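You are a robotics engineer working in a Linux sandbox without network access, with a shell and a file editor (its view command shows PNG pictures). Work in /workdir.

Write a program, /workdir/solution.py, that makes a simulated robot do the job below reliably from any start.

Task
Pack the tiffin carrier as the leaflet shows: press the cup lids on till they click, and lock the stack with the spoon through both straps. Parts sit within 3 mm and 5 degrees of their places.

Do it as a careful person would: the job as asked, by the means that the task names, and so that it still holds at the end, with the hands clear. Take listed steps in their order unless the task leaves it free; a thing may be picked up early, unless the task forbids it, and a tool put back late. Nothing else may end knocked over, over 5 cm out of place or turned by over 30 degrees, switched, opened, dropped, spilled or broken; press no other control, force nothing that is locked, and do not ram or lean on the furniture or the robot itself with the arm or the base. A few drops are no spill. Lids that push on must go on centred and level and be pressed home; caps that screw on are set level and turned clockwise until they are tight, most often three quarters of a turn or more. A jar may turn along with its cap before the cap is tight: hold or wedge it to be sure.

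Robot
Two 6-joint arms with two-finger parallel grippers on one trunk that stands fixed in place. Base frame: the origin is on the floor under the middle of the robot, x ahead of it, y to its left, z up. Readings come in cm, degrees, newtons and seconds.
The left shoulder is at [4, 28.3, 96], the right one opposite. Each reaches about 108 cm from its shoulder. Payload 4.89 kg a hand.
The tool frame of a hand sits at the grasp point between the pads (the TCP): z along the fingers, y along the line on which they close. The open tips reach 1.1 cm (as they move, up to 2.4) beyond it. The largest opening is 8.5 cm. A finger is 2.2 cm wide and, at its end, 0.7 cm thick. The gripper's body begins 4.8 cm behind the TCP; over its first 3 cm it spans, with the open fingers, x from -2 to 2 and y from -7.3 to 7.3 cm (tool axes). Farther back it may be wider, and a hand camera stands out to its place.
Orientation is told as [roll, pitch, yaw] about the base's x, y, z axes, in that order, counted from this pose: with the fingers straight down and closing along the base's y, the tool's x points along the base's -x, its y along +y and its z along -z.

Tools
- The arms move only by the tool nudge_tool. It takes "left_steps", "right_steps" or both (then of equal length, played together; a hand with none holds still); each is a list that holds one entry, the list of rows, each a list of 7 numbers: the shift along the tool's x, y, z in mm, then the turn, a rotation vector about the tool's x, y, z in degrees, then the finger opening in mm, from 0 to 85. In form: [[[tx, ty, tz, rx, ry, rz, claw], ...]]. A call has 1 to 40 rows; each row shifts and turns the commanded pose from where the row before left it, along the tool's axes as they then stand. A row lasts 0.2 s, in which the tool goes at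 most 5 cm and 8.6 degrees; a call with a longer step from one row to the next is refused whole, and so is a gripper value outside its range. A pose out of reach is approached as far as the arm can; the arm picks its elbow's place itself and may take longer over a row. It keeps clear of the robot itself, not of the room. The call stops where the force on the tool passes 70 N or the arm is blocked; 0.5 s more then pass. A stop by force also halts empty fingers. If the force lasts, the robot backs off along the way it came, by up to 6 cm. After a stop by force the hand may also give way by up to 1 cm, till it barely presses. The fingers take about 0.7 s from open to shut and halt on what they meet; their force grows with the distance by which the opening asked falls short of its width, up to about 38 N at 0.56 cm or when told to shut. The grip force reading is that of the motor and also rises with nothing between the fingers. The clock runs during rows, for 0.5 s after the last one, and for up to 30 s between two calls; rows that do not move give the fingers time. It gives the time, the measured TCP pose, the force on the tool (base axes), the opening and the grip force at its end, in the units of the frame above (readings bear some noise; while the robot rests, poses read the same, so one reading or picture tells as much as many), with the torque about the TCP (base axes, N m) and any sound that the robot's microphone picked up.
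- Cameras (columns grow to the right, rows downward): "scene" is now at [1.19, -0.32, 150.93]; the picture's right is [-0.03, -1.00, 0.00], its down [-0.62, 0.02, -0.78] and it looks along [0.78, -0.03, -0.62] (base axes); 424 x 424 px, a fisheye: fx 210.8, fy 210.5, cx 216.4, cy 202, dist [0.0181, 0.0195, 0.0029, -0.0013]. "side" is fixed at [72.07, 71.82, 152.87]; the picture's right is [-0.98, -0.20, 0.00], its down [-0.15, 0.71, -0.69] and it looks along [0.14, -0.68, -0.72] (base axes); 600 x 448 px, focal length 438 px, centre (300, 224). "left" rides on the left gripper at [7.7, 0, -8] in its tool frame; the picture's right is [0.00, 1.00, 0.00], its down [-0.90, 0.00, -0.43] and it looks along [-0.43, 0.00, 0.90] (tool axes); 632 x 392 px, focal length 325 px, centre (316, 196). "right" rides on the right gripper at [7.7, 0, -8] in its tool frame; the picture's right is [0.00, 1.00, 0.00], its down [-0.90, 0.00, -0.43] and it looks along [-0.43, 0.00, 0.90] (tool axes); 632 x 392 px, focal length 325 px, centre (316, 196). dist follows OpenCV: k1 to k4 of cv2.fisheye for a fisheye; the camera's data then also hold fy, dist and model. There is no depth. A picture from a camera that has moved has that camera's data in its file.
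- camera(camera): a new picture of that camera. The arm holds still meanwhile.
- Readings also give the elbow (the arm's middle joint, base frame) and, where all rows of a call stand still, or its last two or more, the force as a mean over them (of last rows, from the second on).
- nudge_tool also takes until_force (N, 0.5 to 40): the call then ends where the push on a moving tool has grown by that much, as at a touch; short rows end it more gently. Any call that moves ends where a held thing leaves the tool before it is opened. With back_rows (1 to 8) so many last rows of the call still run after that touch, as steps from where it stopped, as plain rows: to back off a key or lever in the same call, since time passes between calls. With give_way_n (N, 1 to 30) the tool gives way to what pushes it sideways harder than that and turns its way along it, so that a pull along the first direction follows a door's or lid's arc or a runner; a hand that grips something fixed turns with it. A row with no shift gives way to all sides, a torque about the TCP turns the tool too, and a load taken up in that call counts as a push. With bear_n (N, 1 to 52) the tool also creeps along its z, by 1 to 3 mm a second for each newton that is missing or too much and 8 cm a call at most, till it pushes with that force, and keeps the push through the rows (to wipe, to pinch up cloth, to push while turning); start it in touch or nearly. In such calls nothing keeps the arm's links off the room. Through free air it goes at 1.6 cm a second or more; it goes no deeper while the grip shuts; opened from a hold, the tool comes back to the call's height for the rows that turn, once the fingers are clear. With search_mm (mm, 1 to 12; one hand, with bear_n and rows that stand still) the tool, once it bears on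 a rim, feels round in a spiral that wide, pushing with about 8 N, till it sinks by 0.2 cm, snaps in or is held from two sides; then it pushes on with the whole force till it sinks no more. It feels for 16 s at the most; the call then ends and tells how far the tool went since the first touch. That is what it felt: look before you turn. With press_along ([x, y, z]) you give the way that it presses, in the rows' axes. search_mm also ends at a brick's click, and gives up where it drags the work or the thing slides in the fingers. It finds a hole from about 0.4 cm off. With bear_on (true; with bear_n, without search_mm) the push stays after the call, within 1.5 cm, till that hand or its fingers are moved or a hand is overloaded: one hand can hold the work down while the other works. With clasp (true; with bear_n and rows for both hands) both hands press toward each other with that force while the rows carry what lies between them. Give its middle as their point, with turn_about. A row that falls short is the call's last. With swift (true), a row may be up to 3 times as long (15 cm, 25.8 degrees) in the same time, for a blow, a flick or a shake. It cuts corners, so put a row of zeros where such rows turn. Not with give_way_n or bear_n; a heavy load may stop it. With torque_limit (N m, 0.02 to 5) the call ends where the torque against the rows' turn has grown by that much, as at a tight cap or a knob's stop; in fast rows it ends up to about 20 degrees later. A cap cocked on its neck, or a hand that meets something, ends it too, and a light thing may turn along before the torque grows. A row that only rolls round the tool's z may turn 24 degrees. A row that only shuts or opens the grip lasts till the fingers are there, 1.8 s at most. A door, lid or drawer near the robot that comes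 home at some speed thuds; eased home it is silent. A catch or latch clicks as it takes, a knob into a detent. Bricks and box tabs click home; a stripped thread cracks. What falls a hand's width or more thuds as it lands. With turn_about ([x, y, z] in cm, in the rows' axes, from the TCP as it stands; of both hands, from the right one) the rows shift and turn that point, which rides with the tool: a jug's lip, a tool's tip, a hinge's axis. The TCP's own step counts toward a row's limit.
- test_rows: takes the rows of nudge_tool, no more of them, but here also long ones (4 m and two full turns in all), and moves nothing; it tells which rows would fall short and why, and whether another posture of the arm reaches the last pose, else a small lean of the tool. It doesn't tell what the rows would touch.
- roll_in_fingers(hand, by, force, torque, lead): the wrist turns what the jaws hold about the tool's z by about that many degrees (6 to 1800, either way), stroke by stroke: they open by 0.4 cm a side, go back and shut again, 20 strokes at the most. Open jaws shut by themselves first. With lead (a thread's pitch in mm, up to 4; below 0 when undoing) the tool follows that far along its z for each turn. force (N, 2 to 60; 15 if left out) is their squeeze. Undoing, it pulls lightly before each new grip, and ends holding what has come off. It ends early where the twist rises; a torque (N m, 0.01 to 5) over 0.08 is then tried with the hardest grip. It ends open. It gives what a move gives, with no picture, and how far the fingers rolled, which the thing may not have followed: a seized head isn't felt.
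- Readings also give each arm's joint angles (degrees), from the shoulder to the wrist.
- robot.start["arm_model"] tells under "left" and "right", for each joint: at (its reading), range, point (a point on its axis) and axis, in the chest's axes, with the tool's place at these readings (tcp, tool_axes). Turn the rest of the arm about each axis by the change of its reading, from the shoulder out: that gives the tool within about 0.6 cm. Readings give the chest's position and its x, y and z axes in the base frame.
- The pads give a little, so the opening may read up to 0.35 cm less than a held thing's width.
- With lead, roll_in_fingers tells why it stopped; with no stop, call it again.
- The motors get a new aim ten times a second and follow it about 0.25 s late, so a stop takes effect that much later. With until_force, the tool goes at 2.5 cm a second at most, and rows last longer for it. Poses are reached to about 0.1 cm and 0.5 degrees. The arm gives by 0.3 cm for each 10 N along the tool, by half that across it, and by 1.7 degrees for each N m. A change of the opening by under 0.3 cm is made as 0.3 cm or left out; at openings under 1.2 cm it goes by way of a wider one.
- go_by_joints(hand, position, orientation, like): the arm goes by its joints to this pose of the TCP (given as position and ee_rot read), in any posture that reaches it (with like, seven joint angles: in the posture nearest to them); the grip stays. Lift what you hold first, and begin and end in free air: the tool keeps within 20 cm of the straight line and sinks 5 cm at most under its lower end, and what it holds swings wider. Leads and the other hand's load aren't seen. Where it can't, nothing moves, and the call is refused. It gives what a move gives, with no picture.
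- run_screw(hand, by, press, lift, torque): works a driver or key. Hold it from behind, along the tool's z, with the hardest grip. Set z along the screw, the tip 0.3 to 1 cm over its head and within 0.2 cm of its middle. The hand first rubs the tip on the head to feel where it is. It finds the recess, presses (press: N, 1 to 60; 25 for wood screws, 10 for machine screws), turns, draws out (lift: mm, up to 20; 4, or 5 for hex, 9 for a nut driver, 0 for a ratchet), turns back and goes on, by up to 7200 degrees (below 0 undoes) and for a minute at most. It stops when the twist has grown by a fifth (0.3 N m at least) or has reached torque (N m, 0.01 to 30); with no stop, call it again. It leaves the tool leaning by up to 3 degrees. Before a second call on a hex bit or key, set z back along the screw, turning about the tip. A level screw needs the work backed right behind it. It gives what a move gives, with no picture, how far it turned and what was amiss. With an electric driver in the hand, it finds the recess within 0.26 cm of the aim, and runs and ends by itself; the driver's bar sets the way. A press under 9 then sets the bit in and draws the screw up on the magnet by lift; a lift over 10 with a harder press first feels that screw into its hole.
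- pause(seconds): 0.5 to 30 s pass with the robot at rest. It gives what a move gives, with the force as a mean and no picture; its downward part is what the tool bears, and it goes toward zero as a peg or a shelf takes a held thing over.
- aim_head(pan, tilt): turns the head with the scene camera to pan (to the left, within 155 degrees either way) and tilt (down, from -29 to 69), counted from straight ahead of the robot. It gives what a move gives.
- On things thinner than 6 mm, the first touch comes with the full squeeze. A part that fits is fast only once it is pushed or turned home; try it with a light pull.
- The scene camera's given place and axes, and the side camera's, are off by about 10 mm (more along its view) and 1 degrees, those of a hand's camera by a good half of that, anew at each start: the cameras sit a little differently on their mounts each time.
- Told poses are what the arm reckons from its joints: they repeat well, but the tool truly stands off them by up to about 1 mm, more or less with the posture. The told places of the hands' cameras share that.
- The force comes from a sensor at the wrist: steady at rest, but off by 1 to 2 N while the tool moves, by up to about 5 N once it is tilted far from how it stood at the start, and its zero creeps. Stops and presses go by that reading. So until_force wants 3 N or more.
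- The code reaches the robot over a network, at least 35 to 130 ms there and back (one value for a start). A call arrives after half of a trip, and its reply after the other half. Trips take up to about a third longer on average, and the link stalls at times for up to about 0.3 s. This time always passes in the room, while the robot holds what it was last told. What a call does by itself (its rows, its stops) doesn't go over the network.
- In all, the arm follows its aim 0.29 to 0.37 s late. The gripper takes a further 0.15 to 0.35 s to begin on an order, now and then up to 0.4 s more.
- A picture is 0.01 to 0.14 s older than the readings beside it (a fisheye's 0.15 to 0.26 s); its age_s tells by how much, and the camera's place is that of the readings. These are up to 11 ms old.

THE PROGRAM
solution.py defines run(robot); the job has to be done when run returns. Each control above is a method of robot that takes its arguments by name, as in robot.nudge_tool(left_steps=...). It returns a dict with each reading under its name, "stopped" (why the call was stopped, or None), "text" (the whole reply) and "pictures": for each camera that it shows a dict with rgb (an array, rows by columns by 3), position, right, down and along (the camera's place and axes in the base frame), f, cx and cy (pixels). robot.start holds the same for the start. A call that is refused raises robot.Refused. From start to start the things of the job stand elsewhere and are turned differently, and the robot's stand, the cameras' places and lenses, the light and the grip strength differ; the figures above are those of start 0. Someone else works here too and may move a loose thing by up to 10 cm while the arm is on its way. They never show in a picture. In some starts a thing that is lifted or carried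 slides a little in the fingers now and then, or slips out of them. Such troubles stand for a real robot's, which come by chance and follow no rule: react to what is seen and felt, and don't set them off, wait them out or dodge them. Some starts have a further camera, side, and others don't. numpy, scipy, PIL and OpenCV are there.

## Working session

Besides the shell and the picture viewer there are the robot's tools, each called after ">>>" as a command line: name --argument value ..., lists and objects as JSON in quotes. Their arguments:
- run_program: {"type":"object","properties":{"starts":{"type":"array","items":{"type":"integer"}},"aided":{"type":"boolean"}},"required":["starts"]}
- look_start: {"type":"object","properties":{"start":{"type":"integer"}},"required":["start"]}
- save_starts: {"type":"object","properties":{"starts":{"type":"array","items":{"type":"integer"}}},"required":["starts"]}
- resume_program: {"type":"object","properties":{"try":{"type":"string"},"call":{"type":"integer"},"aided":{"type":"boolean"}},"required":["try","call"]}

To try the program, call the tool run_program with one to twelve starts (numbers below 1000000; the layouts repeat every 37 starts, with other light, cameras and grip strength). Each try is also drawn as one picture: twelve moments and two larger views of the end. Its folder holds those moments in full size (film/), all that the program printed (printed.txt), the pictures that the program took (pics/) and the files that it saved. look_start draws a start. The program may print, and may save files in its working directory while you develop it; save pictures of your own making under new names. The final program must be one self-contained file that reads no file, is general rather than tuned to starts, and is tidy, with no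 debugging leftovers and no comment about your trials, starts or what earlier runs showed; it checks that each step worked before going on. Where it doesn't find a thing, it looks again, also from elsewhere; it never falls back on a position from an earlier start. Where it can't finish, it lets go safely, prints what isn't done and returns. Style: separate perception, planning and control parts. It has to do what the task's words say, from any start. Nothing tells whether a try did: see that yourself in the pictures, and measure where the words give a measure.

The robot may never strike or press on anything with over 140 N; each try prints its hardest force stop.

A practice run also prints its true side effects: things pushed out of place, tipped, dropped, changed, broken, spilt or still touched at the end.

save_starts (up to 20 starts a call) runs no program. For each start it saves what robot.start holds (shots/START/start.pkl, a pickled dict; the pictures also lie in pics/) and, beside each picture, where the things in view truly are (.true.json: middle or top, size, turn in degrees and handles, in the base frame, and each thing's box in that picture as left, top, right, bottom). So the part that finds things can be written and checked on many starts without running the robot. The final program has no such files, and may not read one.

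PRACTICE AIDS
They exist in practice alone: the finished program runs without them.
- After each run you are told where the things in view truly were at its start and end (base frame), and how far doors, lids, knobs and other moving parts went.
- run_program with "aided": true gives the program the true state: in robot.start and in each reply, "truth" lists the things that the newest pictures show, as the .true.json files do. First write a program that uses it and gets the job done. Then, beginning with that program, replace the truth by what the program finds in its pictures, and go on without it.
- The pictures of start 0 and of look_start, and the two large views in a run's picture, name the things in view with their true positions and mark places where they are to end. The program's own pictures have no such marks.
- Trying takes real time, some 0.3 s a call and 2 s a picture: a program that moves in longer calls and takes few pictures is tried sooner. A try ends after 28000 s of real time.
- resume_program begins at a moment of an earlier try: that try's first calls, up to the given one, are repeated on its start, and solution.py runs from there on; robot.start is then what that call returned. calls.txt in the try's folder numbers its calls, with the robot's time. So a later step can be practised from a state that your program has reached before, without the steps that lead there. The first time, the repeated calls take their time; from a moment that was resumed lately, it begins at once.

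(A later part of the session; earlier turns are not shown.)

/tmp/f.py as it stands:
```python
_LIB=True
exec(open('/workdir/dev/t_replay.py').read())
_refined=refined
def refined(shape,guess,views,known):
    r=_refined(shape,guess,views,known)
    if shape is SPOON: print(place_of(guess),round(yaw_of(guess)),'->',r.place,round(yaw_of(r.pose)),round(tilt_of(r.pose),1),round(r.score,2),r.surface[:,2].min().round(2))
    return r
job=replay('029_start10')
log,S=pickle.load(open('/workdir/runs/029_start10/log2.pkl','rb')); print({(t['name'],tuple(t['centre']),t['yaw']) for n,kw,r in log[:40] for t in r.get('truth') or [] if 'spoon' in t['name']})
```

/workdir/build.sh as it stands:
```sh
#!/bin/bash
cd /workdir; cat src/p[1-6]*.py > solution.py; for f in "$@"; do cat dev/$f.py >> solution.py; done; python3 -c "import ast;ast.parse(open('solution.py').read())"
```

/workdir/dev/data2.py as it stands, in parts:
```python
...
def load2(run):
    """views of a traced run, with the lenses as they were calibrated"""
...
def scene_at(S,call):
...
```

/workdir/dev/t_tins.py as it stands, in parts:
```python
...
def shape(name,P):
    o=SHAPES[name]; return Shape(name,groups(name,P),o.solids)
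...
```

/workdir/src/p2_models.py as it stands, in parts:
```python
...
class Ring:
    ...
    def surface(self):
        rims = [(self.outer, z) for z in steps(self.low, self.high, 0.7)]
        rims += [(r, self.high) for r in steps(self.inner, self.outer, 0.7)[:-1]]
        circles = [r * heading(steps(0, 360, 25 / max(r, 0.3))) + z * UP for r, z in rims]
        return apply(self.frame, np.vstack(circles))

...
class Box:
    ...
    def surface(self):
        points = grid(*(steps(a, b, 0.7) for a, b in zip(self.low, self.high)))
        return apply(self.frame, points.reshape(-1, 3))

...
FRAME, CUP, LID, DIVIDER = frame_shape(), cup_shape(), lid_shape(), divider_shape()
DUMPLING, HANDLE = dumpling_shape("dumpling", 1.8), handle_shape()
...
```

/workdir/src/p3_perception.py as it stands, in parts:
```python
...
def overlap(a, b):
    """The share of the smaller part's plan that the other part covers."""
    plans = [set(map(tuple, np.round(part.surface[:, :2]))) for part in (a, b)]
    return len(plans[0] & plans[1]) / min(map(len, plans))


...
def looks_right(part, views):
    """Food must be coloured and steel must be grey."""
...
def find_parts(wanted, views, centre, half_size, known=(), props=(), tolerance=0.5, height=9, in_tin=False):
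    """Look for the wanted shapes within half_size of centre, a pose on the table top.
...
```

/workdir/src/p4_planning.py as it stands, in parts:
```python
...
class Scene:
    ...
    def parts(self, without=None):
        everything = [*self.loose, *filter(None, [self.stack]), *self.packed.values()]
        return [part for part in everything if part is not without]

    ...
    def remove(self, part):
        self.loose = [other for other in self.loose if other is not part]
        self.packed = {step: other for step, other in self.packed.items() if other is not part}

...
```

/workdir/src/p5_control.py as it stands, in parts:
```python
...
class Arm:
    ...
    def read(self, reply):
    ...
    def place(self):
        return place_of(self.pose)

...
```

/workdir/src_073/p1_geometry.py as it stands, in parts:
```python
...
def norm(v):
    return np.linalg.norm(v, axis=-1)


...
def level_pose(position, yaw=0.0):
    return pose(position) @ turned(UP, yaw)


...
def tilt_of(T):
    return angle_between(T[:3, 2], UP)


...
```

```bash
cd /workdir; for r in runs/075*; do echo $r; grep -h -E "^DROP|^  Setback" $r/out.txt | cut -c1-190; done; grep -A12 Traceback runs/075_start3/out.txt | tail -8
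```

```text
runs/075_start10
DROP spoon h 20 1 from [ 93.24 -29.89  76.8 ] -> [ 0.66  4.19 -0.75] tilt 15 | ok | [ 0.66  4.19 -0.75] tilt 15
DROP divider h 14 1 from [ 89.33 -49.49  75.28] -> [4.99 3.5  1.27] tilt 130 | UNFINISHED the divider can't be found | [4.99 3.5  1.27] tilt 130
DROP cover h 15 0 from [67.89 33.13 75.6 ] -> [-0.19 -0.73 -0.  ] tilt 0 | ok | [-0.19 -0.73 -0.  ] tilt 0
DROP flatbread tin h 20 1 from [86.67 41.24 75.6 ] -> [-0.57 -2.34 -0.  ] tilt 0 | ok | [-0.57 -2.34 -0.  ] tilt 0
DROP deep tin h 16 0 from [86.49 19.32 75.6 ] -> [-0.19 -0.72 -0.  ] tilt 0 | ok | [-0.19 -0.72 -0.  ] tilt 0
DROP lid h 20 1 from [ 73.7  -29.29  75.6 ] -> [-0.5   3.89 -0.  ] tilt 0 | ok | [-0.5   3.89 -0.  ] tilt 0
DROP handle h 15 1 from [ 87.31 -26.44  76.4 ] -> [-10.81   1.74  -1.75] tilt 107 | UNFINISHED the lid can't be found | [-10.81   1.74  -1.75] tilt 107
  Setback the hands can't get at the lying handle
DROP cover h 12 1 from [67.81 32.48 75.6 ] -> [ 0.19 -1.78 -0.  ] tilt 0 | UNFINISHED the handle can't be found | [ 0.19 -1.78 -0.  ] tilt 0
DROP dumpling h 18 0 from [ 80.81 -20.92  75.6 ] -> [-0.01  0.02 -0.  ] tilt 0 | ok | [-0.01  0.02 -0.  ] tilt 0
DROP cup h 19 0 from [ 64.49 -32.7   75.6 ] -> [ 0.01  0.   -0.  ] tilt 0 | ok | [ 0.01  0.   -0.  ] tilt 0
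runs/075_start12
DROP spoon h 18 1 from [ 96.95 -32.75  76.8 ] -> [ 5.15 -3.75 -1.35] tilt 10 | ok | [ 5.15 -3.75 -1.35] tilt 10
DROP divider h 20 0 from [ 93.29 -52.33  75.17] -> [-3.93 -2.1  -0.23] tilt 12 | ok | [-3.93 -2.1  -0.23] tilt 12
DROP cover h 21 0 from [79.21 31.13 75.6 ] -> [ 0.19 -0.33 -0.  ] tilt 0 | ok | [ 0.19 -0.33 -0.  ] tilt 0
DROP flatbread tin h 15 0 from [99.48 37.16 75.65] -> [-2.89  1.12 -0.37] tilt 14 | ok | [-2.89  1.12 -0.37] tilt 14
DROP deep tin h 19 0 from [92.37  8.06 75.6 ] -> [-4.17  1.74 -0.  ] tilt 0 | ok | [-4.17  1.74 -0.  ] tilt 0
DROP lid h 13 1 from [ 74.15 -47.36  75.6 ] -> [-0.05  7.56  0.5 ] tilt 20 | UNFINISHED the lid can't be found | [-0.05  7.56  0.5 ] tilt 20
DROP handle h 13 0 from [ 91.21 -29.16  76.4 ] -> [-0.81 -2.44 -0.05] tilt 0 | ok | [-0.81 -2.44 -0.05] tilt 0
DROP divider h 17 0 from [ 89.15 -56.09  74.6 ] -> [ 0.11  0.84 -0.56] tilt 0 | ok | [ 0.11  0.84 -0.56] tilt 0
DROP spoon setback the hand touched something ok
DROP cover h 21 1 from [79.47 30.8  75.6 ] -> [-0.17 -3.4  -0.  ] tilt 0 | ok | [-0.17 -3.4  -0.  ] tilt 0
DROP dumpling h 16 0 from [ 84.68 -23.63  75.6 ] -> [ 0.02  0.13 -0.  ] tilt 0 | ok | [ 0.02  0.13 -0.  ] tilt 0
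DROP cup h 17 0 from [ 69.79 -23.88  75.6 ] -> [ 0.91 -0.12 -0.  ] tilt 0 | ok | [ 0.91 -0.12 -0.  ] tilt 0
runs/075_start2
DROP spoon h 14 0 from [ 98.24 -24.94  76.8 ] -> [ 3.46 -0.26 -1.85] tilt 7 | ok | [ 3.46 -0.26 -1.85] tilt 7
DROP divider h 15 0 from [ 86.7  -44.96  75.07] -> [ 0.   -3.05 -0.46] tilt 13 | ok | [ 0.   -3.05 -0.46] tilt 13
DROP cover h 14 0 from [76.05 44.08 75.6 ] -> [-0.15  0.52 -0.  ] tilt 0 | ok | [-0.15  0.52 -0.  ] tilt 0
DROP flatbread tin h 14 0 from [97.08 45.54 75.6 ] -> [-0.68  0.16 -0.  ] tilt 0 | ok | [-0.68  0.16 -0.  ] tilt 0
DROP deep tin h 19 1 from [74.09 25.7  75.6 ] -> [ 0.11 -6.7  -0.  ] tilt 0 | ok | [ 0.11 -6.7  -0.  ] tilt 0
DROP lid h 13 0 from [ 78.65 -24.3   75.6 ] -> [-0.05 -0.1  -0.  ] tilt 0 | ok | [-0.05 -0.1  -0.  ] tilt 0
DROP handle h 14 1 from [ 92.42 -21.5   76.4 ] -> [-1.42  2.4  -0.05] tilt 0 | ok | [-1.42  2.4  -0.05] tilt 0
DROP divider h 12 0 from [ 85.85 -47.21  74.67] -> [-2.05 -4.75 -0.63] tilt 0 | ok | [-2.05 -4.75 -0.63] tilt 0
DROP cover h 19 0 from [76.01 44.55 75.6 ] -> [ 0.09  0.65 -0.  ] tilt 0 | ok | [ 0.09  0.65 -0.  ] tilt 0
DROP dumpling h 18 0 from [ 84.76 -15.76  75.6 ] -> [ 0.04  0.06 -0.  ] tilt 0 | ok | [ 0.04  0.06 -0.  ] tilt 0
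DROP cup h 18 1 from [ 70.94 -24.27  75.6 ] -> [ 0.66  4.17 -0.  ] tilt 0 | ok | [ 0.66  4.17 -0.  ] tilt 0
runs/075_start3
DROP spoon h 14 1 from [ 93.17 -30.45  76.8 ] -> [ 0.13  1.35 -1.25] tilt 2 | ok | [ 0.13  1.35 -1.25] tilt 2
DROP divider h 20 1 from [ 80.28 -48.64  75.6 ] -> [-0.88  7.74  0.  ] tilt 0 | ok | [-0.88  7.74  0.  ] tilt 0
DROP cover h 13 0 from [66.35 28.55 75.6 ] -> [-0.55 -0.15  0.  ] tilt 0 | ok | [-0.55 -0.15  0.  ] tilt 0
DROP flatbread tin h 15 1 from [83.92 40.38 75.72] -> [ -0.05 -13.41  -0.04] tilt 0 | ok | [ -0.05 -13.41  -0.04] tilt 0
  Setback the carrier isn't where it was
DROP deep tin h 18 1 from [82.49 10.04 75.62] -> [-7.89 -2.91  1.9 ] tilt 52 | UNFINISHED the deep tin can't be found | [-7.89 -2.91  1.9 ] tilt 52
runs/075_start5
DROP spoon h 19 0 from [ 93.2  -29.48  76.8 ] -> [-3.   -0.02 -1.15] tilt 2 | ok | [-3.   -0.02 -1.15] tilt 2
DROP divider h 14 0 from [ 87.97 -45.95  75.6 ] -> [ 0.43 -1.35  0.  ] tilt 0 | ok | [ 0.43 -1.35  0.  ] tilt 0
DROP cover h 20 0 from [69.26 40.19 75.6 ] -> [-0.06 -0.59 -0.  ] tilt 0 | ok | [-0.06 -0.59 -0.  ] tilt 0
DROP flatbread tin h 17 1 from [89.06 42.   75.6 ] -> [-0.86 -1.5  -0.  ] tilt 0 | ok | [-0.86 -1.5  -0.  ] tilt 0
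DROP deep tin h 20 1 from [66.05 19.71 75.6 ] -> [ 0.75 -4.61 -0.  ] tilt 0 | ok | [ 0.75 -4.61 -0.  ] tilt 0
  Setback the hand touched something
  Setback the hand touched something
  Setback the hand touched something
  Setback the hand touched something
  Setback the hand touched something
  Setback the hand touched something
DROP lid h 19 1 from [ 64.87 -43.16  75.6 ] -> [8.33 7.46 0.2 ] tilt 141 | STUCK | [8.33 7.46 0.2 ] tilt 141
runs/075_start7
DROP spoon h 15 1 from [ 93.34 -29.98  76.8 ] -> [-3.64  2.88 -0.65] tilt 0 | ok | [-3.64  2.88 -0.65] tilt 0
DROP divider h 16 0 from [ 84.75 -42.65  75.6 ] -> [-0.15  1.35 -0.  ] tilt 0 | ok | [-0.15  1.35 -0.  ] tilt 0
DROP cover h 18 1 from [67.34 41.28 75.6 ] -> [-0.04 -0.88 -0.  ] tilt 0 | ok | [-0.04 -0.88 -0.  ] tilt 0
DROP flatbread tin h 13 0 from [87.29 37.88 75.6 ] -> [ 0.01  0.72 -0.  ] tilt 0 | ok | [ 0.01  0.72 -0.  ] tilt 0
DROP deep tin h 19 0 from [85.54 20.29 75.6 ] -> [-0.04 -0.29 -0.  ] tilt 0 | ok | [-0.04 -0.29 -0.  ] tilt 0
DROP lid h 18 0 from [ 72.88 -49.17  74.97] -> [ 0.81 20.54  0.85] tilt 0 | ok | [ 0.81 20.54  0.85] tilt 0
DROP handle h 17 1 from [ 86.61 -25.67  76.4 ] -> [12.19 15.17 -2.45] tilt 0 | ok | [12.19 15.17 -2.45] tilt 0
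DROP divider h 13 1 from [ 84.72 -42.69  75.6 ] -> [-1.12  3.49  0.  ] tilt 0 | ok | [-1.12  3.49  0.  ] tilt 0
DROP spoon setback the hand touched something ok
DROP cover h 19 1 from [67.2  40.23 75.6 ] -> [ 0.   -0.33 -0.  ] tilt 0 | ok | [ 0.   -0.33 -0.  ] tilt 0
DROP dumpling h 17 1 from [ 80.93 -34.56  75.6 ] -> [-2.93 -6.44  0.1 ] tilt 104 | ok | [-2.93 -6.44  0.1 ] tilt 104
DROP cup h 17 1 from [ 66.03 -21.45  75.6 ] -> [  5.97 -19.05  -0.  ] tilt 0 | UNFINISHED the cup can't be found | [  5.97 -19.05  -0.  ] tilt 0
runs/075_start8
DROP spoon setback the spoon slipped out of the fingers ok
DROP divider h 14 0 from [ 85.41 -48.25  75.6 ] -> [ 0.09 -1.45 -0.1 ] tilt 4 | ok | [ 0.09 -1.45 -0.1 ] tilt 4
DROP cover h 15 1 from [64.98 38.11 75.6 ] -> [ 0.12 -4.61 -0.  ] tilt 0 | ok | [ 0.12 -4.61 -0.  ] tilt 0
DROP flatbread tin h 14 0 from [87.36 34.53 75.6 ] -> [-0.16 -0.53 -0.  ] tilt 0 | ok | [-0.16 -0.53 -0.  ] tilt 0
DROP deep tin h 14 1 from [87.1  18.92 75.6 ] -> [-1.9  -2.92 -0.  ] tilt 0 | ok | [-1.9  -2.92 -0.  ] tilt 0
DROP lid h 14 0 from [ 72.32 -40.12  75.6 ] -> [ 1.38 10.82 -0.  ] tilt 0 | ok | [ 1.38 10.82 -0.  ] tilt 0
DROP handle h 14 0 from [ 87.49 -26.47  76.4 ] -> [ 0.01 -0.03 -0.05] tilt 0 | ok | [ 0.01 -0.03 -0.05] tilt 0
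DROP divider h 15 0 from [ 85.36 -48.29  75.6 ] -> [-0.06 -2.41 -0.5 ] tilt 15 | ok | [-0.06 -2.41 -0.5 ] tilt 15
DROP spoon h 14 0 from [ 93.35 -30.16  76.8 ] -> [-2.05 -0.24 -0.65] tilt 4 | ok | [-2.05 -0.24 -0.65] tilt 4
DROP cover h 19 0 from [65.02 33.61 75.6 ] -> [-1.82 -0.61 -0.3 ] tilt 14 | ok | [-1.82 -0.61 -0.3 ] tilt 14
DROP dumpling h 13 1 from [ 80.89 -21.01  75.6 ] -> [ -0.19 -13.79  -0.  ] tilt 0 | ok | [ -0.19 -13.79  -0.  ] tilt 0
DROP cup setback the cup slipped out of the fingers ok
runs/075_start9
DROP spoon h 17 1 from [ 97.24 -26.54  76.8 ] -> [-1.34  0.84  0.25] tilt 180 | ok | [-1.34  0.84  0.25] tilt 180
DROP divider h 12 1 from [ 72.24 -43.47  75.6 ] -> [-0.64  4.47 -0.  ] tilt 0 | ok | [-0.64  4.47 -0.  ] tilt 0
DROP cover h 17 1 from [74.38 41.29 75.6 ] -> [ 0.52 -2.29 -0.  ] tilt 0 | ok | [ 0.52 -2.29 -0.  ] tilt 0
DROP flatbread tin h 17 0 from [94.86 39.54 75.6 ] -> [-0.76 -0.34 -0.  ] tilt 0 | ok | [-0.76 -0.34 -0.  ] tilt 0
DROP deep tin setback the deep tin isn't where it was ok
DROP lid h 21 0 from [ 90.65 -44.15  75.6 ] -> [-1.45  1.05 -0.  ] tilt 0 | ok | [-1.45  1.05 -0.  ] tilt 0
  Setback the hands can't get at the lying handle
  Setback the hands can't get at the lying handle
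  Setback the hands can't get at the lying handle
  Setback the hands can't get at the lying handle
  Setback the hands can't get at the lying handle
  Setback the hands can't get at the lying handle
DROP handle h 16 1 from [ 91.38 -23.15  76.4 ] -> [ 1.32  3.35 -1.75] tilt 107 | STUCK | [ 1.32  3.35 -1.75] tilt 107
         ~~~^^^
  File "solution.py", line 2420, in _droptest
    plan=plan_transfer(sc,j.ready,part,sc.stack.pose@pose(.45*UP if shape not in (SPOON,HANDLE) else [19.8*(shape is SPOON),0,16.9]))
                                       ^^^^^^^^^^^^^
AttributeError: 'NoneType' object has no attribute 'pose'

Stopped: 'NoneType' object has no attribute 'pose'. Not done: frame, first deep tin, green relish, red relish, yellow relish, lid of the green relish, lid of the red relish, lid of the yellow relish, second deep tin, divider, dumpling 1, dumpling 2, dumpling 3, flatbread tin, cover, handle, spoon
[361] END t=457 cpu=65 sim=707
```

```bash
cd /workdir; for r in 075_start12 075_start7; do n=$(grep -n "DROP spoon setback" runs/$r/out.txt | cut -d: -f1); grep -n "" runs/$r/out.txt | sed -n "$((n-9)),$((n))p" | cut -c1-200; done; cat dev/calls.py; cat dev/show.py
```

```text
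99:[454]    now missing [] divider s0.61 tilt 0.8/0 err [-0.02  0.15  0.01] yaw 0.5
100:[454]   stock
101:DROP divider h 17 0 from [ 89.15 -56.09  74.6 ] -> [ 0.11  0.84 -0.56] tilt 0 | ok | [ 0.11  0.84 -0.56] tilt 0
102:[454] PICK spoon [102.11 -35.97  75.33] right slant 23 merit 0.05 t=538 sim=837
103:[459]    follow 2 True spoon s0.87 tilt 6.4/6 err [-0.01 -0.    0.08] yaw 0.1 raw s0.87 z 75.38 t 6.4
104:[469]    stack 3 frame s0.69 tilt 0.0/0 err [0.05 0.13 0.08] yaw -0.1
105:[469] look over [ 97.72 -36.31  78.81] []
106:[480]    now missing [] divider s0.61 tilt 0.8/0 err [-0.02  0.15  0.01] yaw 0.5
107:[480]   stock
108:DROP spoon setback the hand touched something ok
72:[316]    now missing [] divider s0.66 tilt 0.2/0 err [ 0.12  0.04 -0.13] yaw -0.3
73:[316]   stock
74:DROP divider h 13 1 from [ 84.72 -42.69  75.6 ] -> [-1.12  3.49  0.  ] tilt 0 | ok | [-1.12  3.49  0.  ] tilt 0
75:[316] PICK spoon [ 89.8  -26.84  76.08] right slant 22 merit 0.31 t=395 sim=612
76:[321]    follow 2 True spoon s0.74 tilt 3.6/4 err [ 0.06  0.05 -0.12] yaw -0.3 raw s0.74 z 76.08 t 3.6
77:[331]    stack 3 frame s0.71 tilt 0.0/0 err [ 0.03 -0.04 -0.02] yaw 0.4
78:[331] look over [ 88.33 -31.09  78.97] []
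79:[342]    now missing [] divider s0.62 tilt 0.0/0 err [ 0.12  0.05 -0.  ] yaw -0.4
80:[342]   stock
81:DROP spoon setback the hand touched something ok
import sys,pickle
log,S=pickle.load(open(f'/workdir/runs/{sys.argv[1]}/log2.pkl','rb'))
for rg in sys.argv[2:]:
    a,b=map(int,rg.split('-'))
    for i in range(a,min(b+1,len(log))):
        n,kw,r=log[i]
        if n=='nudge_tool':
            s='right' if 'right_steps' in kw else 'left'; rows=kw[s+'_steps'][0]
            print(i,s[0],len(rows),'uf',kw.get('until_force'),'claw %.1f'%rows[-1][6],'t',r['time_s'],r[s+'_position'],r[s+'_ee_rot'],'F',r.get(s+'_mean force',r[s+'_wrist_force']),'T',r[s+'_torque'],'w',r[s+'_gripper_width'],'gf',r[s+'_grip_force'],(r['stopped'] or '')[8:70],r.get('heard',''))
        elif n=='camera': print(i,'camera')
    print()
# show.py RUN i j k ... : hand views with the true parts drawn on them
exec(open('/workdir/dev/data2.py').read())
run='/workdir/runs/'+sys.argv[1]; log,S,idx,view=load2(run)
raw='raw' in sys.argv; ims=[]
for a in sys.argv[2:]:
    if a=='raw': continue
    v=view(min(idx,key=lambda i:abs(i-int(a)))); im=draw(v,[] if raw else v.truth)
    cv2.putText(im,str(v.index),(5,20),0,.6,(0,255,255),2); ims.append(im)
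while len(ims)%2: ims.append(0*ims[0])
cv2.imwrite('/workdir/pics/m1.png',np.vstack([np.hstack(ims[i:i+2]) for i in range(0,len(ims),2)]))
```

```bash
cd /workdir; export OMP_NUM_THREADS=1; python3 dev/calls.py 075_start12 458-463 | cut -c1-220; python3 dev/calls.py 075_start7 320-325| cut -c1-220; python3 dev/show.py 075_start12 457 459 raw; cp pics/m1.png pics/a.png;  python3 dev/show.py 075_start7 319 321 raw; python3 -c "
import cv2,numpy as np
cv2.imwrite('pics/m2.png',np.vstack([cv2.imread('pics/a.png'),cv2.imread('pics/m1.png')]))"
```

```text
458 r 14 uf 6.0 claw 20.0 t 847.1 [98.08, -36.28, 81.95] [2.7, -15.9, 2.9] F [-0.61, 0.02, 0.86] T [-0.04, -0.05, 0.03] w 2.05 gf 0.1  
459 camera
460 r 10 uf 6.0 claw 20.0 t 849.8 [97.73, -36.34, 78.83] [2.7, -16.1, 3.0] F [-0.18, 1.56, 6.46] T [0.0, 0.01, 0.05] w 2.05 gf 0.1 in row 10 (right hand): the force on the tool changed by as mu 
461 r 9 uf 9.0 claw 20.0 t 852.4 [98.14, -36.35, 81.93] [2.7, -16.1, 2.9] F [-0.36, -0.32, 0.33] T [0.01, -0.03, 0.02] w 2.05 gf 0.1  
462 r 14 uf 9.0 claw 20.0 t 855.9 [96.42, -36.61, 87.6] [2.7, -16.1, 2.9] F [-0.07, 0.08, 0.38] T [-0.02, 0.01, 0.02] w 2.05 gf 0.0  
463 r 5 uf None claw 85.0 t 857.6 [96.39, -36.53, 98.78] [2.7, -16.2, 3.2] F [-0.57, 0.05, 0.68] T [-0.03, -0.01, -0.01] w 8.48 gf 0.0  

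320 r 14 uf 6.0 claw 20.0 t 621.3 [88.23, -30.99, 82.01] [-1.0, -18.1, 71.6] F [-0.62, -0.72, -0.66] T [0.1, -0.1, -0.02] w 2.03 gf 0.0  
321 camera
322 r 9 uf 6.0 claw 20.0 t 623.8 [88.29, -31.09, 78.96] [-0.9, -18.6, 72.1] F [-2.22, -0.86, 4.97] T [0.1, -0.04, -0.02] w 2.03 gf 0.0 in row 9 (right hand): the force on the tool changed by as muc 
323 r 9 uf 9.0 claw 20.0 t 626.4 [88.28, -30.93, 82.0] [-1.0, -18.6, 72.2] F [-0.46, -0.39, -1.18] T [0.09, -0.08, -0.03] w 2.03 gf 0.0  
324 r 14 uf 9.0 claw 20.0 t 629.9 [87.53, -32.63, 87.72] [-1.5, -18.6, 72.3] F [-0.61, -0.57, -1.21] T [0.15, -0.08, -0.03] w 2.03 gf 0.0  
325 r 5 uf None claw 85.0 t 631.7 [87.57, -32.63, 98.65] [-1.2, -18.7, 72.1] F [-0.78, -0.49, -0.85] T [0.09, -0.05, -0.03] w 8.48 gf 0.0  
```

View /workdir/pics/m2.png

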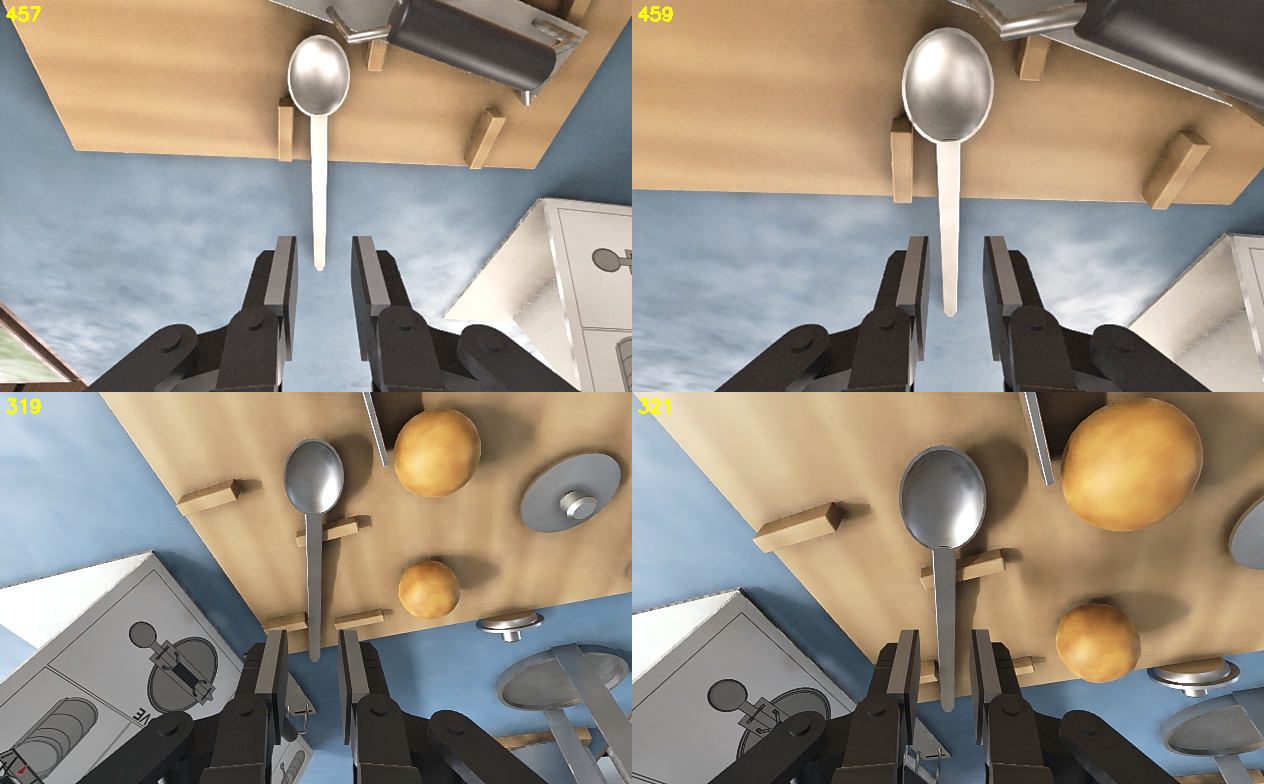

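```bash
cd /workdir; export OMP_NUM_THREADS=1; grep -E "PICK|touched" runs/075_start5/out.txt | tail -5 | cut -c1-150; c=$(grep "PICK upturned" runs/075_start5/out.txt | head -1 | sed 's/\[\([0-9]*\)\].*/\1/'); python3 dev/calls.py 075_start5 $((c+2))-$((c+7)) | cut -c1-200; d=$(grep -B3 "can't get at the lying" runs/075_start9/out.txt | head -1 | sed 's/\[\([0-9]*\)\].*/\1/'); python3 dev/show.py 075_start5 $((c+2)) $((c+5)) raw; cp pics/m1.png pics/a.png;  python3 dev/show.py 075_start9 $d $((d-4)) raw; python3 -c "
import cv2,numpy as np
cv2.imwrite('pics/m2.png',np.vstack([cv2.imread('pics/a.png'),cv2.imread('pics/m1.png')]))"
```

```text
  Setback the hand touched something
[376] PICK upturned lid [ 72.71 -36.25  75.97] right slant 25 merit -0.06 t=522 sim=775
  Setback the hand touched something
[402] PICK upturned lid [ 72.72 -36.25  75.97] right slant 25 merit -0.09 t=558 sim=833
  Setback the hand touched something
274 r 4 uf None claw 64.0 t 558.9 [75.38, -35.22, 87.74] [12.8, 7.5, 64.7] F [0.9, -1.54, -0.49] T [0.23, 0.12, -0.01] w 6.45 gf 0.1  
275 camera
276 r 14 uf 6.0 claw 64.0 t 562.6 [73.95, -35.3, 82.19] [13.0, 8.0, 64.7] F [0.59, -1.24, 0.99] T [0.16, 0.05, -0.02] w 6.45 gf 0.1  
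277 camera
278 r 10 uf 6.0 claw 64.0 t 565.3 [73.98, -35.25, 79.31] [13.2, 8.0, 64.7] F [-0.5, -1.1, 1.6] T [0.15, 0.05, -0.02] w 6.45 gf 0.8 in row 9 (right hand): the force on the tool changed by as muc 
279 r 8 uf 9.0 claw 64.0 t 567.6 [74.05, -35.24, 82.1] [13.0, 8.0, 64.7] F [0.39, -0.74, 0.14] T [0.11, 0.01, -0.02] w 6.45 gf 0.0  
```

View /workdir/pics/m2.png

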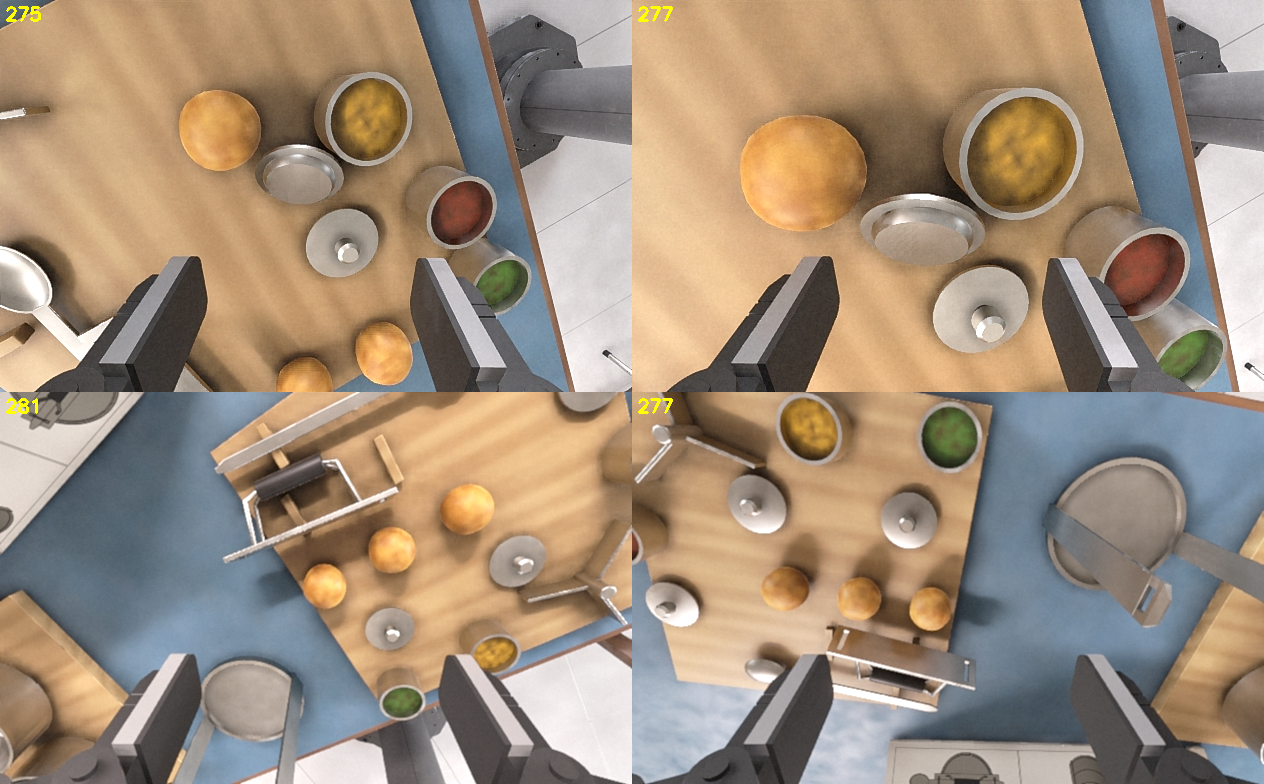

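```bash
cd /workdir; export OMP_NUM_THREADS=1; cat dev/data2.py | cut -c1-220; f(){ grep -B40 "^DROP $2.*UNFIN" runs/$1/out.txt | grep -A100 PICK | grep -m1 "look over" | sed 's/\[\([0-9]*\)\].*/\1/'; }; a=$(grep -n "PICK lid" runs/075_start12/out.txt | head -1 | cut -d: -f1); sed -n "$a,$((a+5))p" runs/075_start12/out.txt | cut -c1-150;  a=$(grep -n "PICK handle" runs/075_start10/out.txt | head -1 | cut -d: -f1); sed -n "$a,$((a+7))p" runs/075_start10/out.txt | cut -c1-150; a=$(grep -n "PICK divider" runs/075_start10/out.txt | head -1 | cut -d: -f1); sed -n "$a,$((a+4))p" runs/075_start10/out.txt | cut -c1-150
```

```text
exec(open('/workdir/dev/data.py').read())
def load2(run):
    """views of a traced run, with the lenses as they were calibrated"""
    log,S=pickle.load(open(run+'/log2.pkl','rb')); lens={k:Lens() for k in ARM_BASE}
    for k in lens: lens[k].correction=S[-1][2][k][0] if S else np.eye(4)
    for n,kw,r in log:
        if 'right_position' in r: last=r
        if n=='camera' and kw['camera'] in lens:
            k=kw['camera']; lens[k].note(r['pictures'][k],pose(last[k+'_position'],Rotation.from_euler('xyz',last[k+'_ee_rot'],degrees=True).as_matrix()@FINGERS_DOWN))
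    files=sorted(f for f in glob.glob(run+'/pics/*.png') if not f.split('/')[-1].startswith('000'))
    files.sort(key=lambda f:int(f.split('/')[-1].split('_')[0])); idx=[i for i,(n,kw,r) in enumerate(log) if n=='camera']; F=dict(zip(idx,files[-len(idx):]))
    def view(i):
        n,kw,r=log[i]; k=kw['camera']; last=next(q for _,_,q in log[i::-1] if 'right_position' in q)
        p=dict(r['pictures'][k]); p['rgb']=cv2.imread(F[i])[:,:,::-1]; assert k in F[i]
        v=View(p,lens[k],last[k+'_gripper_width']); v.index=i; v.side=k; v.file=F[i]; v.truth=[true_part(t) for t in r.get('truth') or [] if t['name'] in SH]; return v
    return log,S,idx,view
SHAPES={v.name:v for v in list(globals().values()) if isinstance(v,Shape)}
ST={s.name:s for s in STEPS}
def scene_at(S,call):
    d=[s[1] for s in S if s[0]<=call][-1]; P=lambda t:Part(SHAPES[t[0]],np.array(t[1]),t[2],t[3])
    sc=Scene([Part(b,np.array(T)) for b,T in zip(BOARDS,d['boards'])]); sc.loose=[P(t) for t in d['loose']]; sc.frame_missing=False
    sc.done=[ST[n] for n in d['done']]; sc.packed={ST[n]:P(t) for n,t in d['packed'].items()}
    if d['stack']:
        sc.stack=Part(FRAME,np.array(d['stack']))
        for s in sc.done[1:]:
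            if s.shape.radius>6: sc.stack.shape=joined('stack',sc.stack.shape,s.shape,s.seat,period=180,rests=[0],doubts=FRAME.doubts,least_score=FRAME.least_score)
    return sc
[243] PICK lid [ 74.16 -47.34  75.6 ] right slant 0 merit 1.57 t=317 sim=473
[250]    follow 2 True lid s0.72 tilt 0.0/0 err [0.05 0.04 0.  ] raw s0.72 z 75.61 t 0.1
[256]    REPLY  thud
[265]    stack 3 frame s0.67 tilt 0.0/0 err [0.05 0.14 0.07] yaw -0.2
[265] look over [ 74.37 -38.35  92.43] ['lid']
[276]    now missing ['lid'] deep tin s0.65 tilt 0.3/0 err [0.09 0.04 0.15]
[371] PICK handle [ 87.33 -26.49  76.4 ] right slant 0 merit 1.65 t=438 sim=680
[376]    follow 2 True handle s0.70 tilt 0.0/0 err [-0.09  0.06  0.05] yaw 0.3 raw s0.75 z 76.53 t 0.2
[382]    REPLY  thud
[391]    stack 3 frame s0.66 tilt 0.0/0 err [-0.02 -0.02  0.13] yaw -0.0
[391] look over [ 81.9  -19.16  97.04] ['handle']
[402]    follow 5 False dumpling s0.64 tilt 0.0 at [ 80.84 -27.81  75.6 ] raw s0.75 z 76.53 t 0.2
[402]    follow 5 False spoon s0.69 tilt 14.9/13 err [-1.8  -1.03 -0.23] yaw 10.9 raw s0.75 z 76.53 t 0.2
[402]    follow 5 False lid s0.68 tilt 0.2/0 err [0.4  1.13 0.12] raw s0.75 z 76.53 t 0.2
[106] PICK divider [ 89.31 -49.38  75.32] right slant 0 merit 1.62 t=168 sim=207
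[111]    follow 2 True divider s0.59 tilt 23.3/24 err [-0.    0.58  0.48] yaw -0.5 raw s0.59 z 75.28 t 23.3
[117]    REPLY  thud
[126]    stack 3 frame s0.66 tilt 0.0/0 err [-0.03 -0.    0.16] yaw -0.1
[126] look over [ 85.97 -45.42  94.12] ['divider']
```

```bash
cd /workdir; export OMP_NUM_THREADS=1; python3 dev/show.py 075_start12 268 274 raw; cp pics/m1.png pics/a.png;  python3 dev/show.py 075_start10 400 132 raw; python3 -c "
import cv2,numpy as np
cv2.imwrite('pics/m2.png',np.vstack([cv2.imread('pics/a.png'),cv2.imread('pics/m1.png')]))"
```

```text
(no output)
```

View /workdir/pics/m2.png

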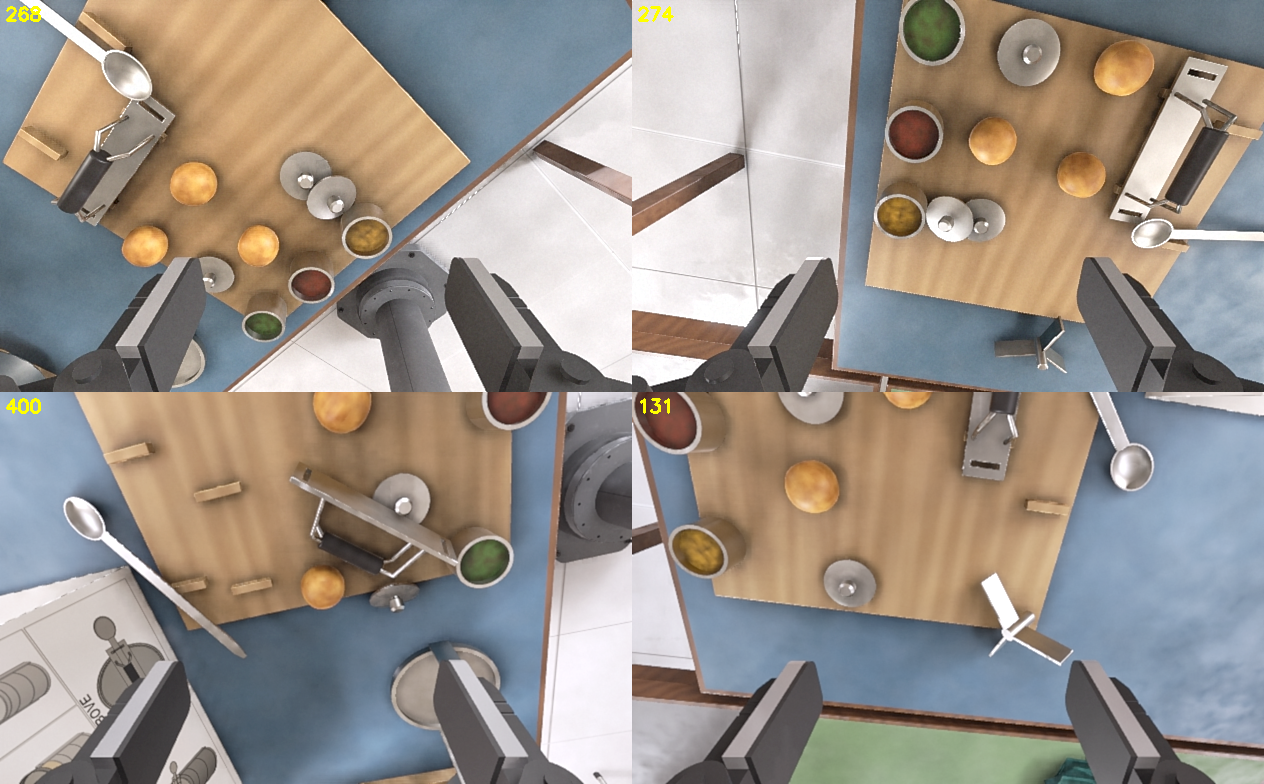

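```bash
cd /workdir; export OMP_NUM_THREADS=1; ./build.sh; cat > /tmp/t1.py <<'E'
exec(open('/workdir/dev/data2.py').read())
for run,a,b,spot in (('075_start12',266,276,[74.37,-38.35]),('075_start10',392,402,[81.9,-19.2])):
    log,S,idx,view=load2('/workdir/runs/'+run); sc=scene_at(S,a); vs=[view(i) for i in idx if a<=i<=b]
    T=[p for p in vs[0].truth if p.shape is LID]; print([ (p.place.round(1)) for p in T]); print([(p.place.round(1)) for p in sc.loose if p.shape is LID])
    gone=min((p for p in sc.loose if p.shape is LID),key=lambda p:norm(p.place[:2]-([74.15,-47.36] if a==266 else [73.2,-25.4]))); sc.remove(gone)
    if a!=266:
        sc.loose=[p for p in sc.loose if p.shape is not HANDLE]; sc.loose+=find_parts([HANDLE],vs,level_pose([*spot,74],0),22,sc.parts(),sc.boards); print(sc.loose[-1].shape.name,sc.loose[-1].score)
    _ref=refined
    def refined(shape,g,v,k):
        p=_ref(shape,g,v,k)
        if p.score>.36: print(' ',shape.name,p.place.round(1),round(p.score,2),'tilt',round(tilt_of(p.pose)),'low',round(p.surface[:,2].min()-74,2),'ov',round(max(overlap(p,o) for o in k),2),looks_right(p,v))
        return p
    print(find_parts([LID],vs,level_pose([*spot,74],0),22,sc.parts(),sc.boards)); refined=_ref
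E
python3 /tmp/t1.py 2>&1 | cut -c1-200 | head -50
```

```text
[array([ 77.5, -24.1,  75.6]), array([ 74.1, -39.8,  76.1])]
[array([ 77.5, -24. ,  75.6]), array([ 74.2, -47.3,  75.6]), array([ 77.3, -39.6,  75.6])]
  lid [ 74.4 -39.7  76.2] 0.67 tilt 20 low 1.59 ov 0.38 True
  lid [ 74.4 -39.7  76.2] 0.67 tilt 20 low 1.59 ov 0.38 True
  lid [ 85.2 -22.2  75.9] 0.41 tilt 57 low 0.08 ov 0.76 False
  upturned lid [ 86.1 -22.9  75.9] 0.42 tilt 58 low 0.62 ov 0.88 False
[]
[array([ 74.3, -17.2,  74.9]), array([ 72.7, -26.5,  75.6])]
[array([ 76.7, -45.1,  75.6]), array([ 74.3, -17.9,  75.2]), array([ 73.1, -25.4,  75.7])]
lying handle 0.5510234245534494
  lid [ 72.7 -26.5  75.7] 0.63 tilt 1 low 1.66 ov 0.43 True
  lid [ 72.7 -26.5  75.7] 0.63 tilt 1 low 1.66 ov 0.43 True
  lid [ 72.7 -26.5  75.7] 0.63 tilt 1 low 1.66 ov 0.43 True
[]
```

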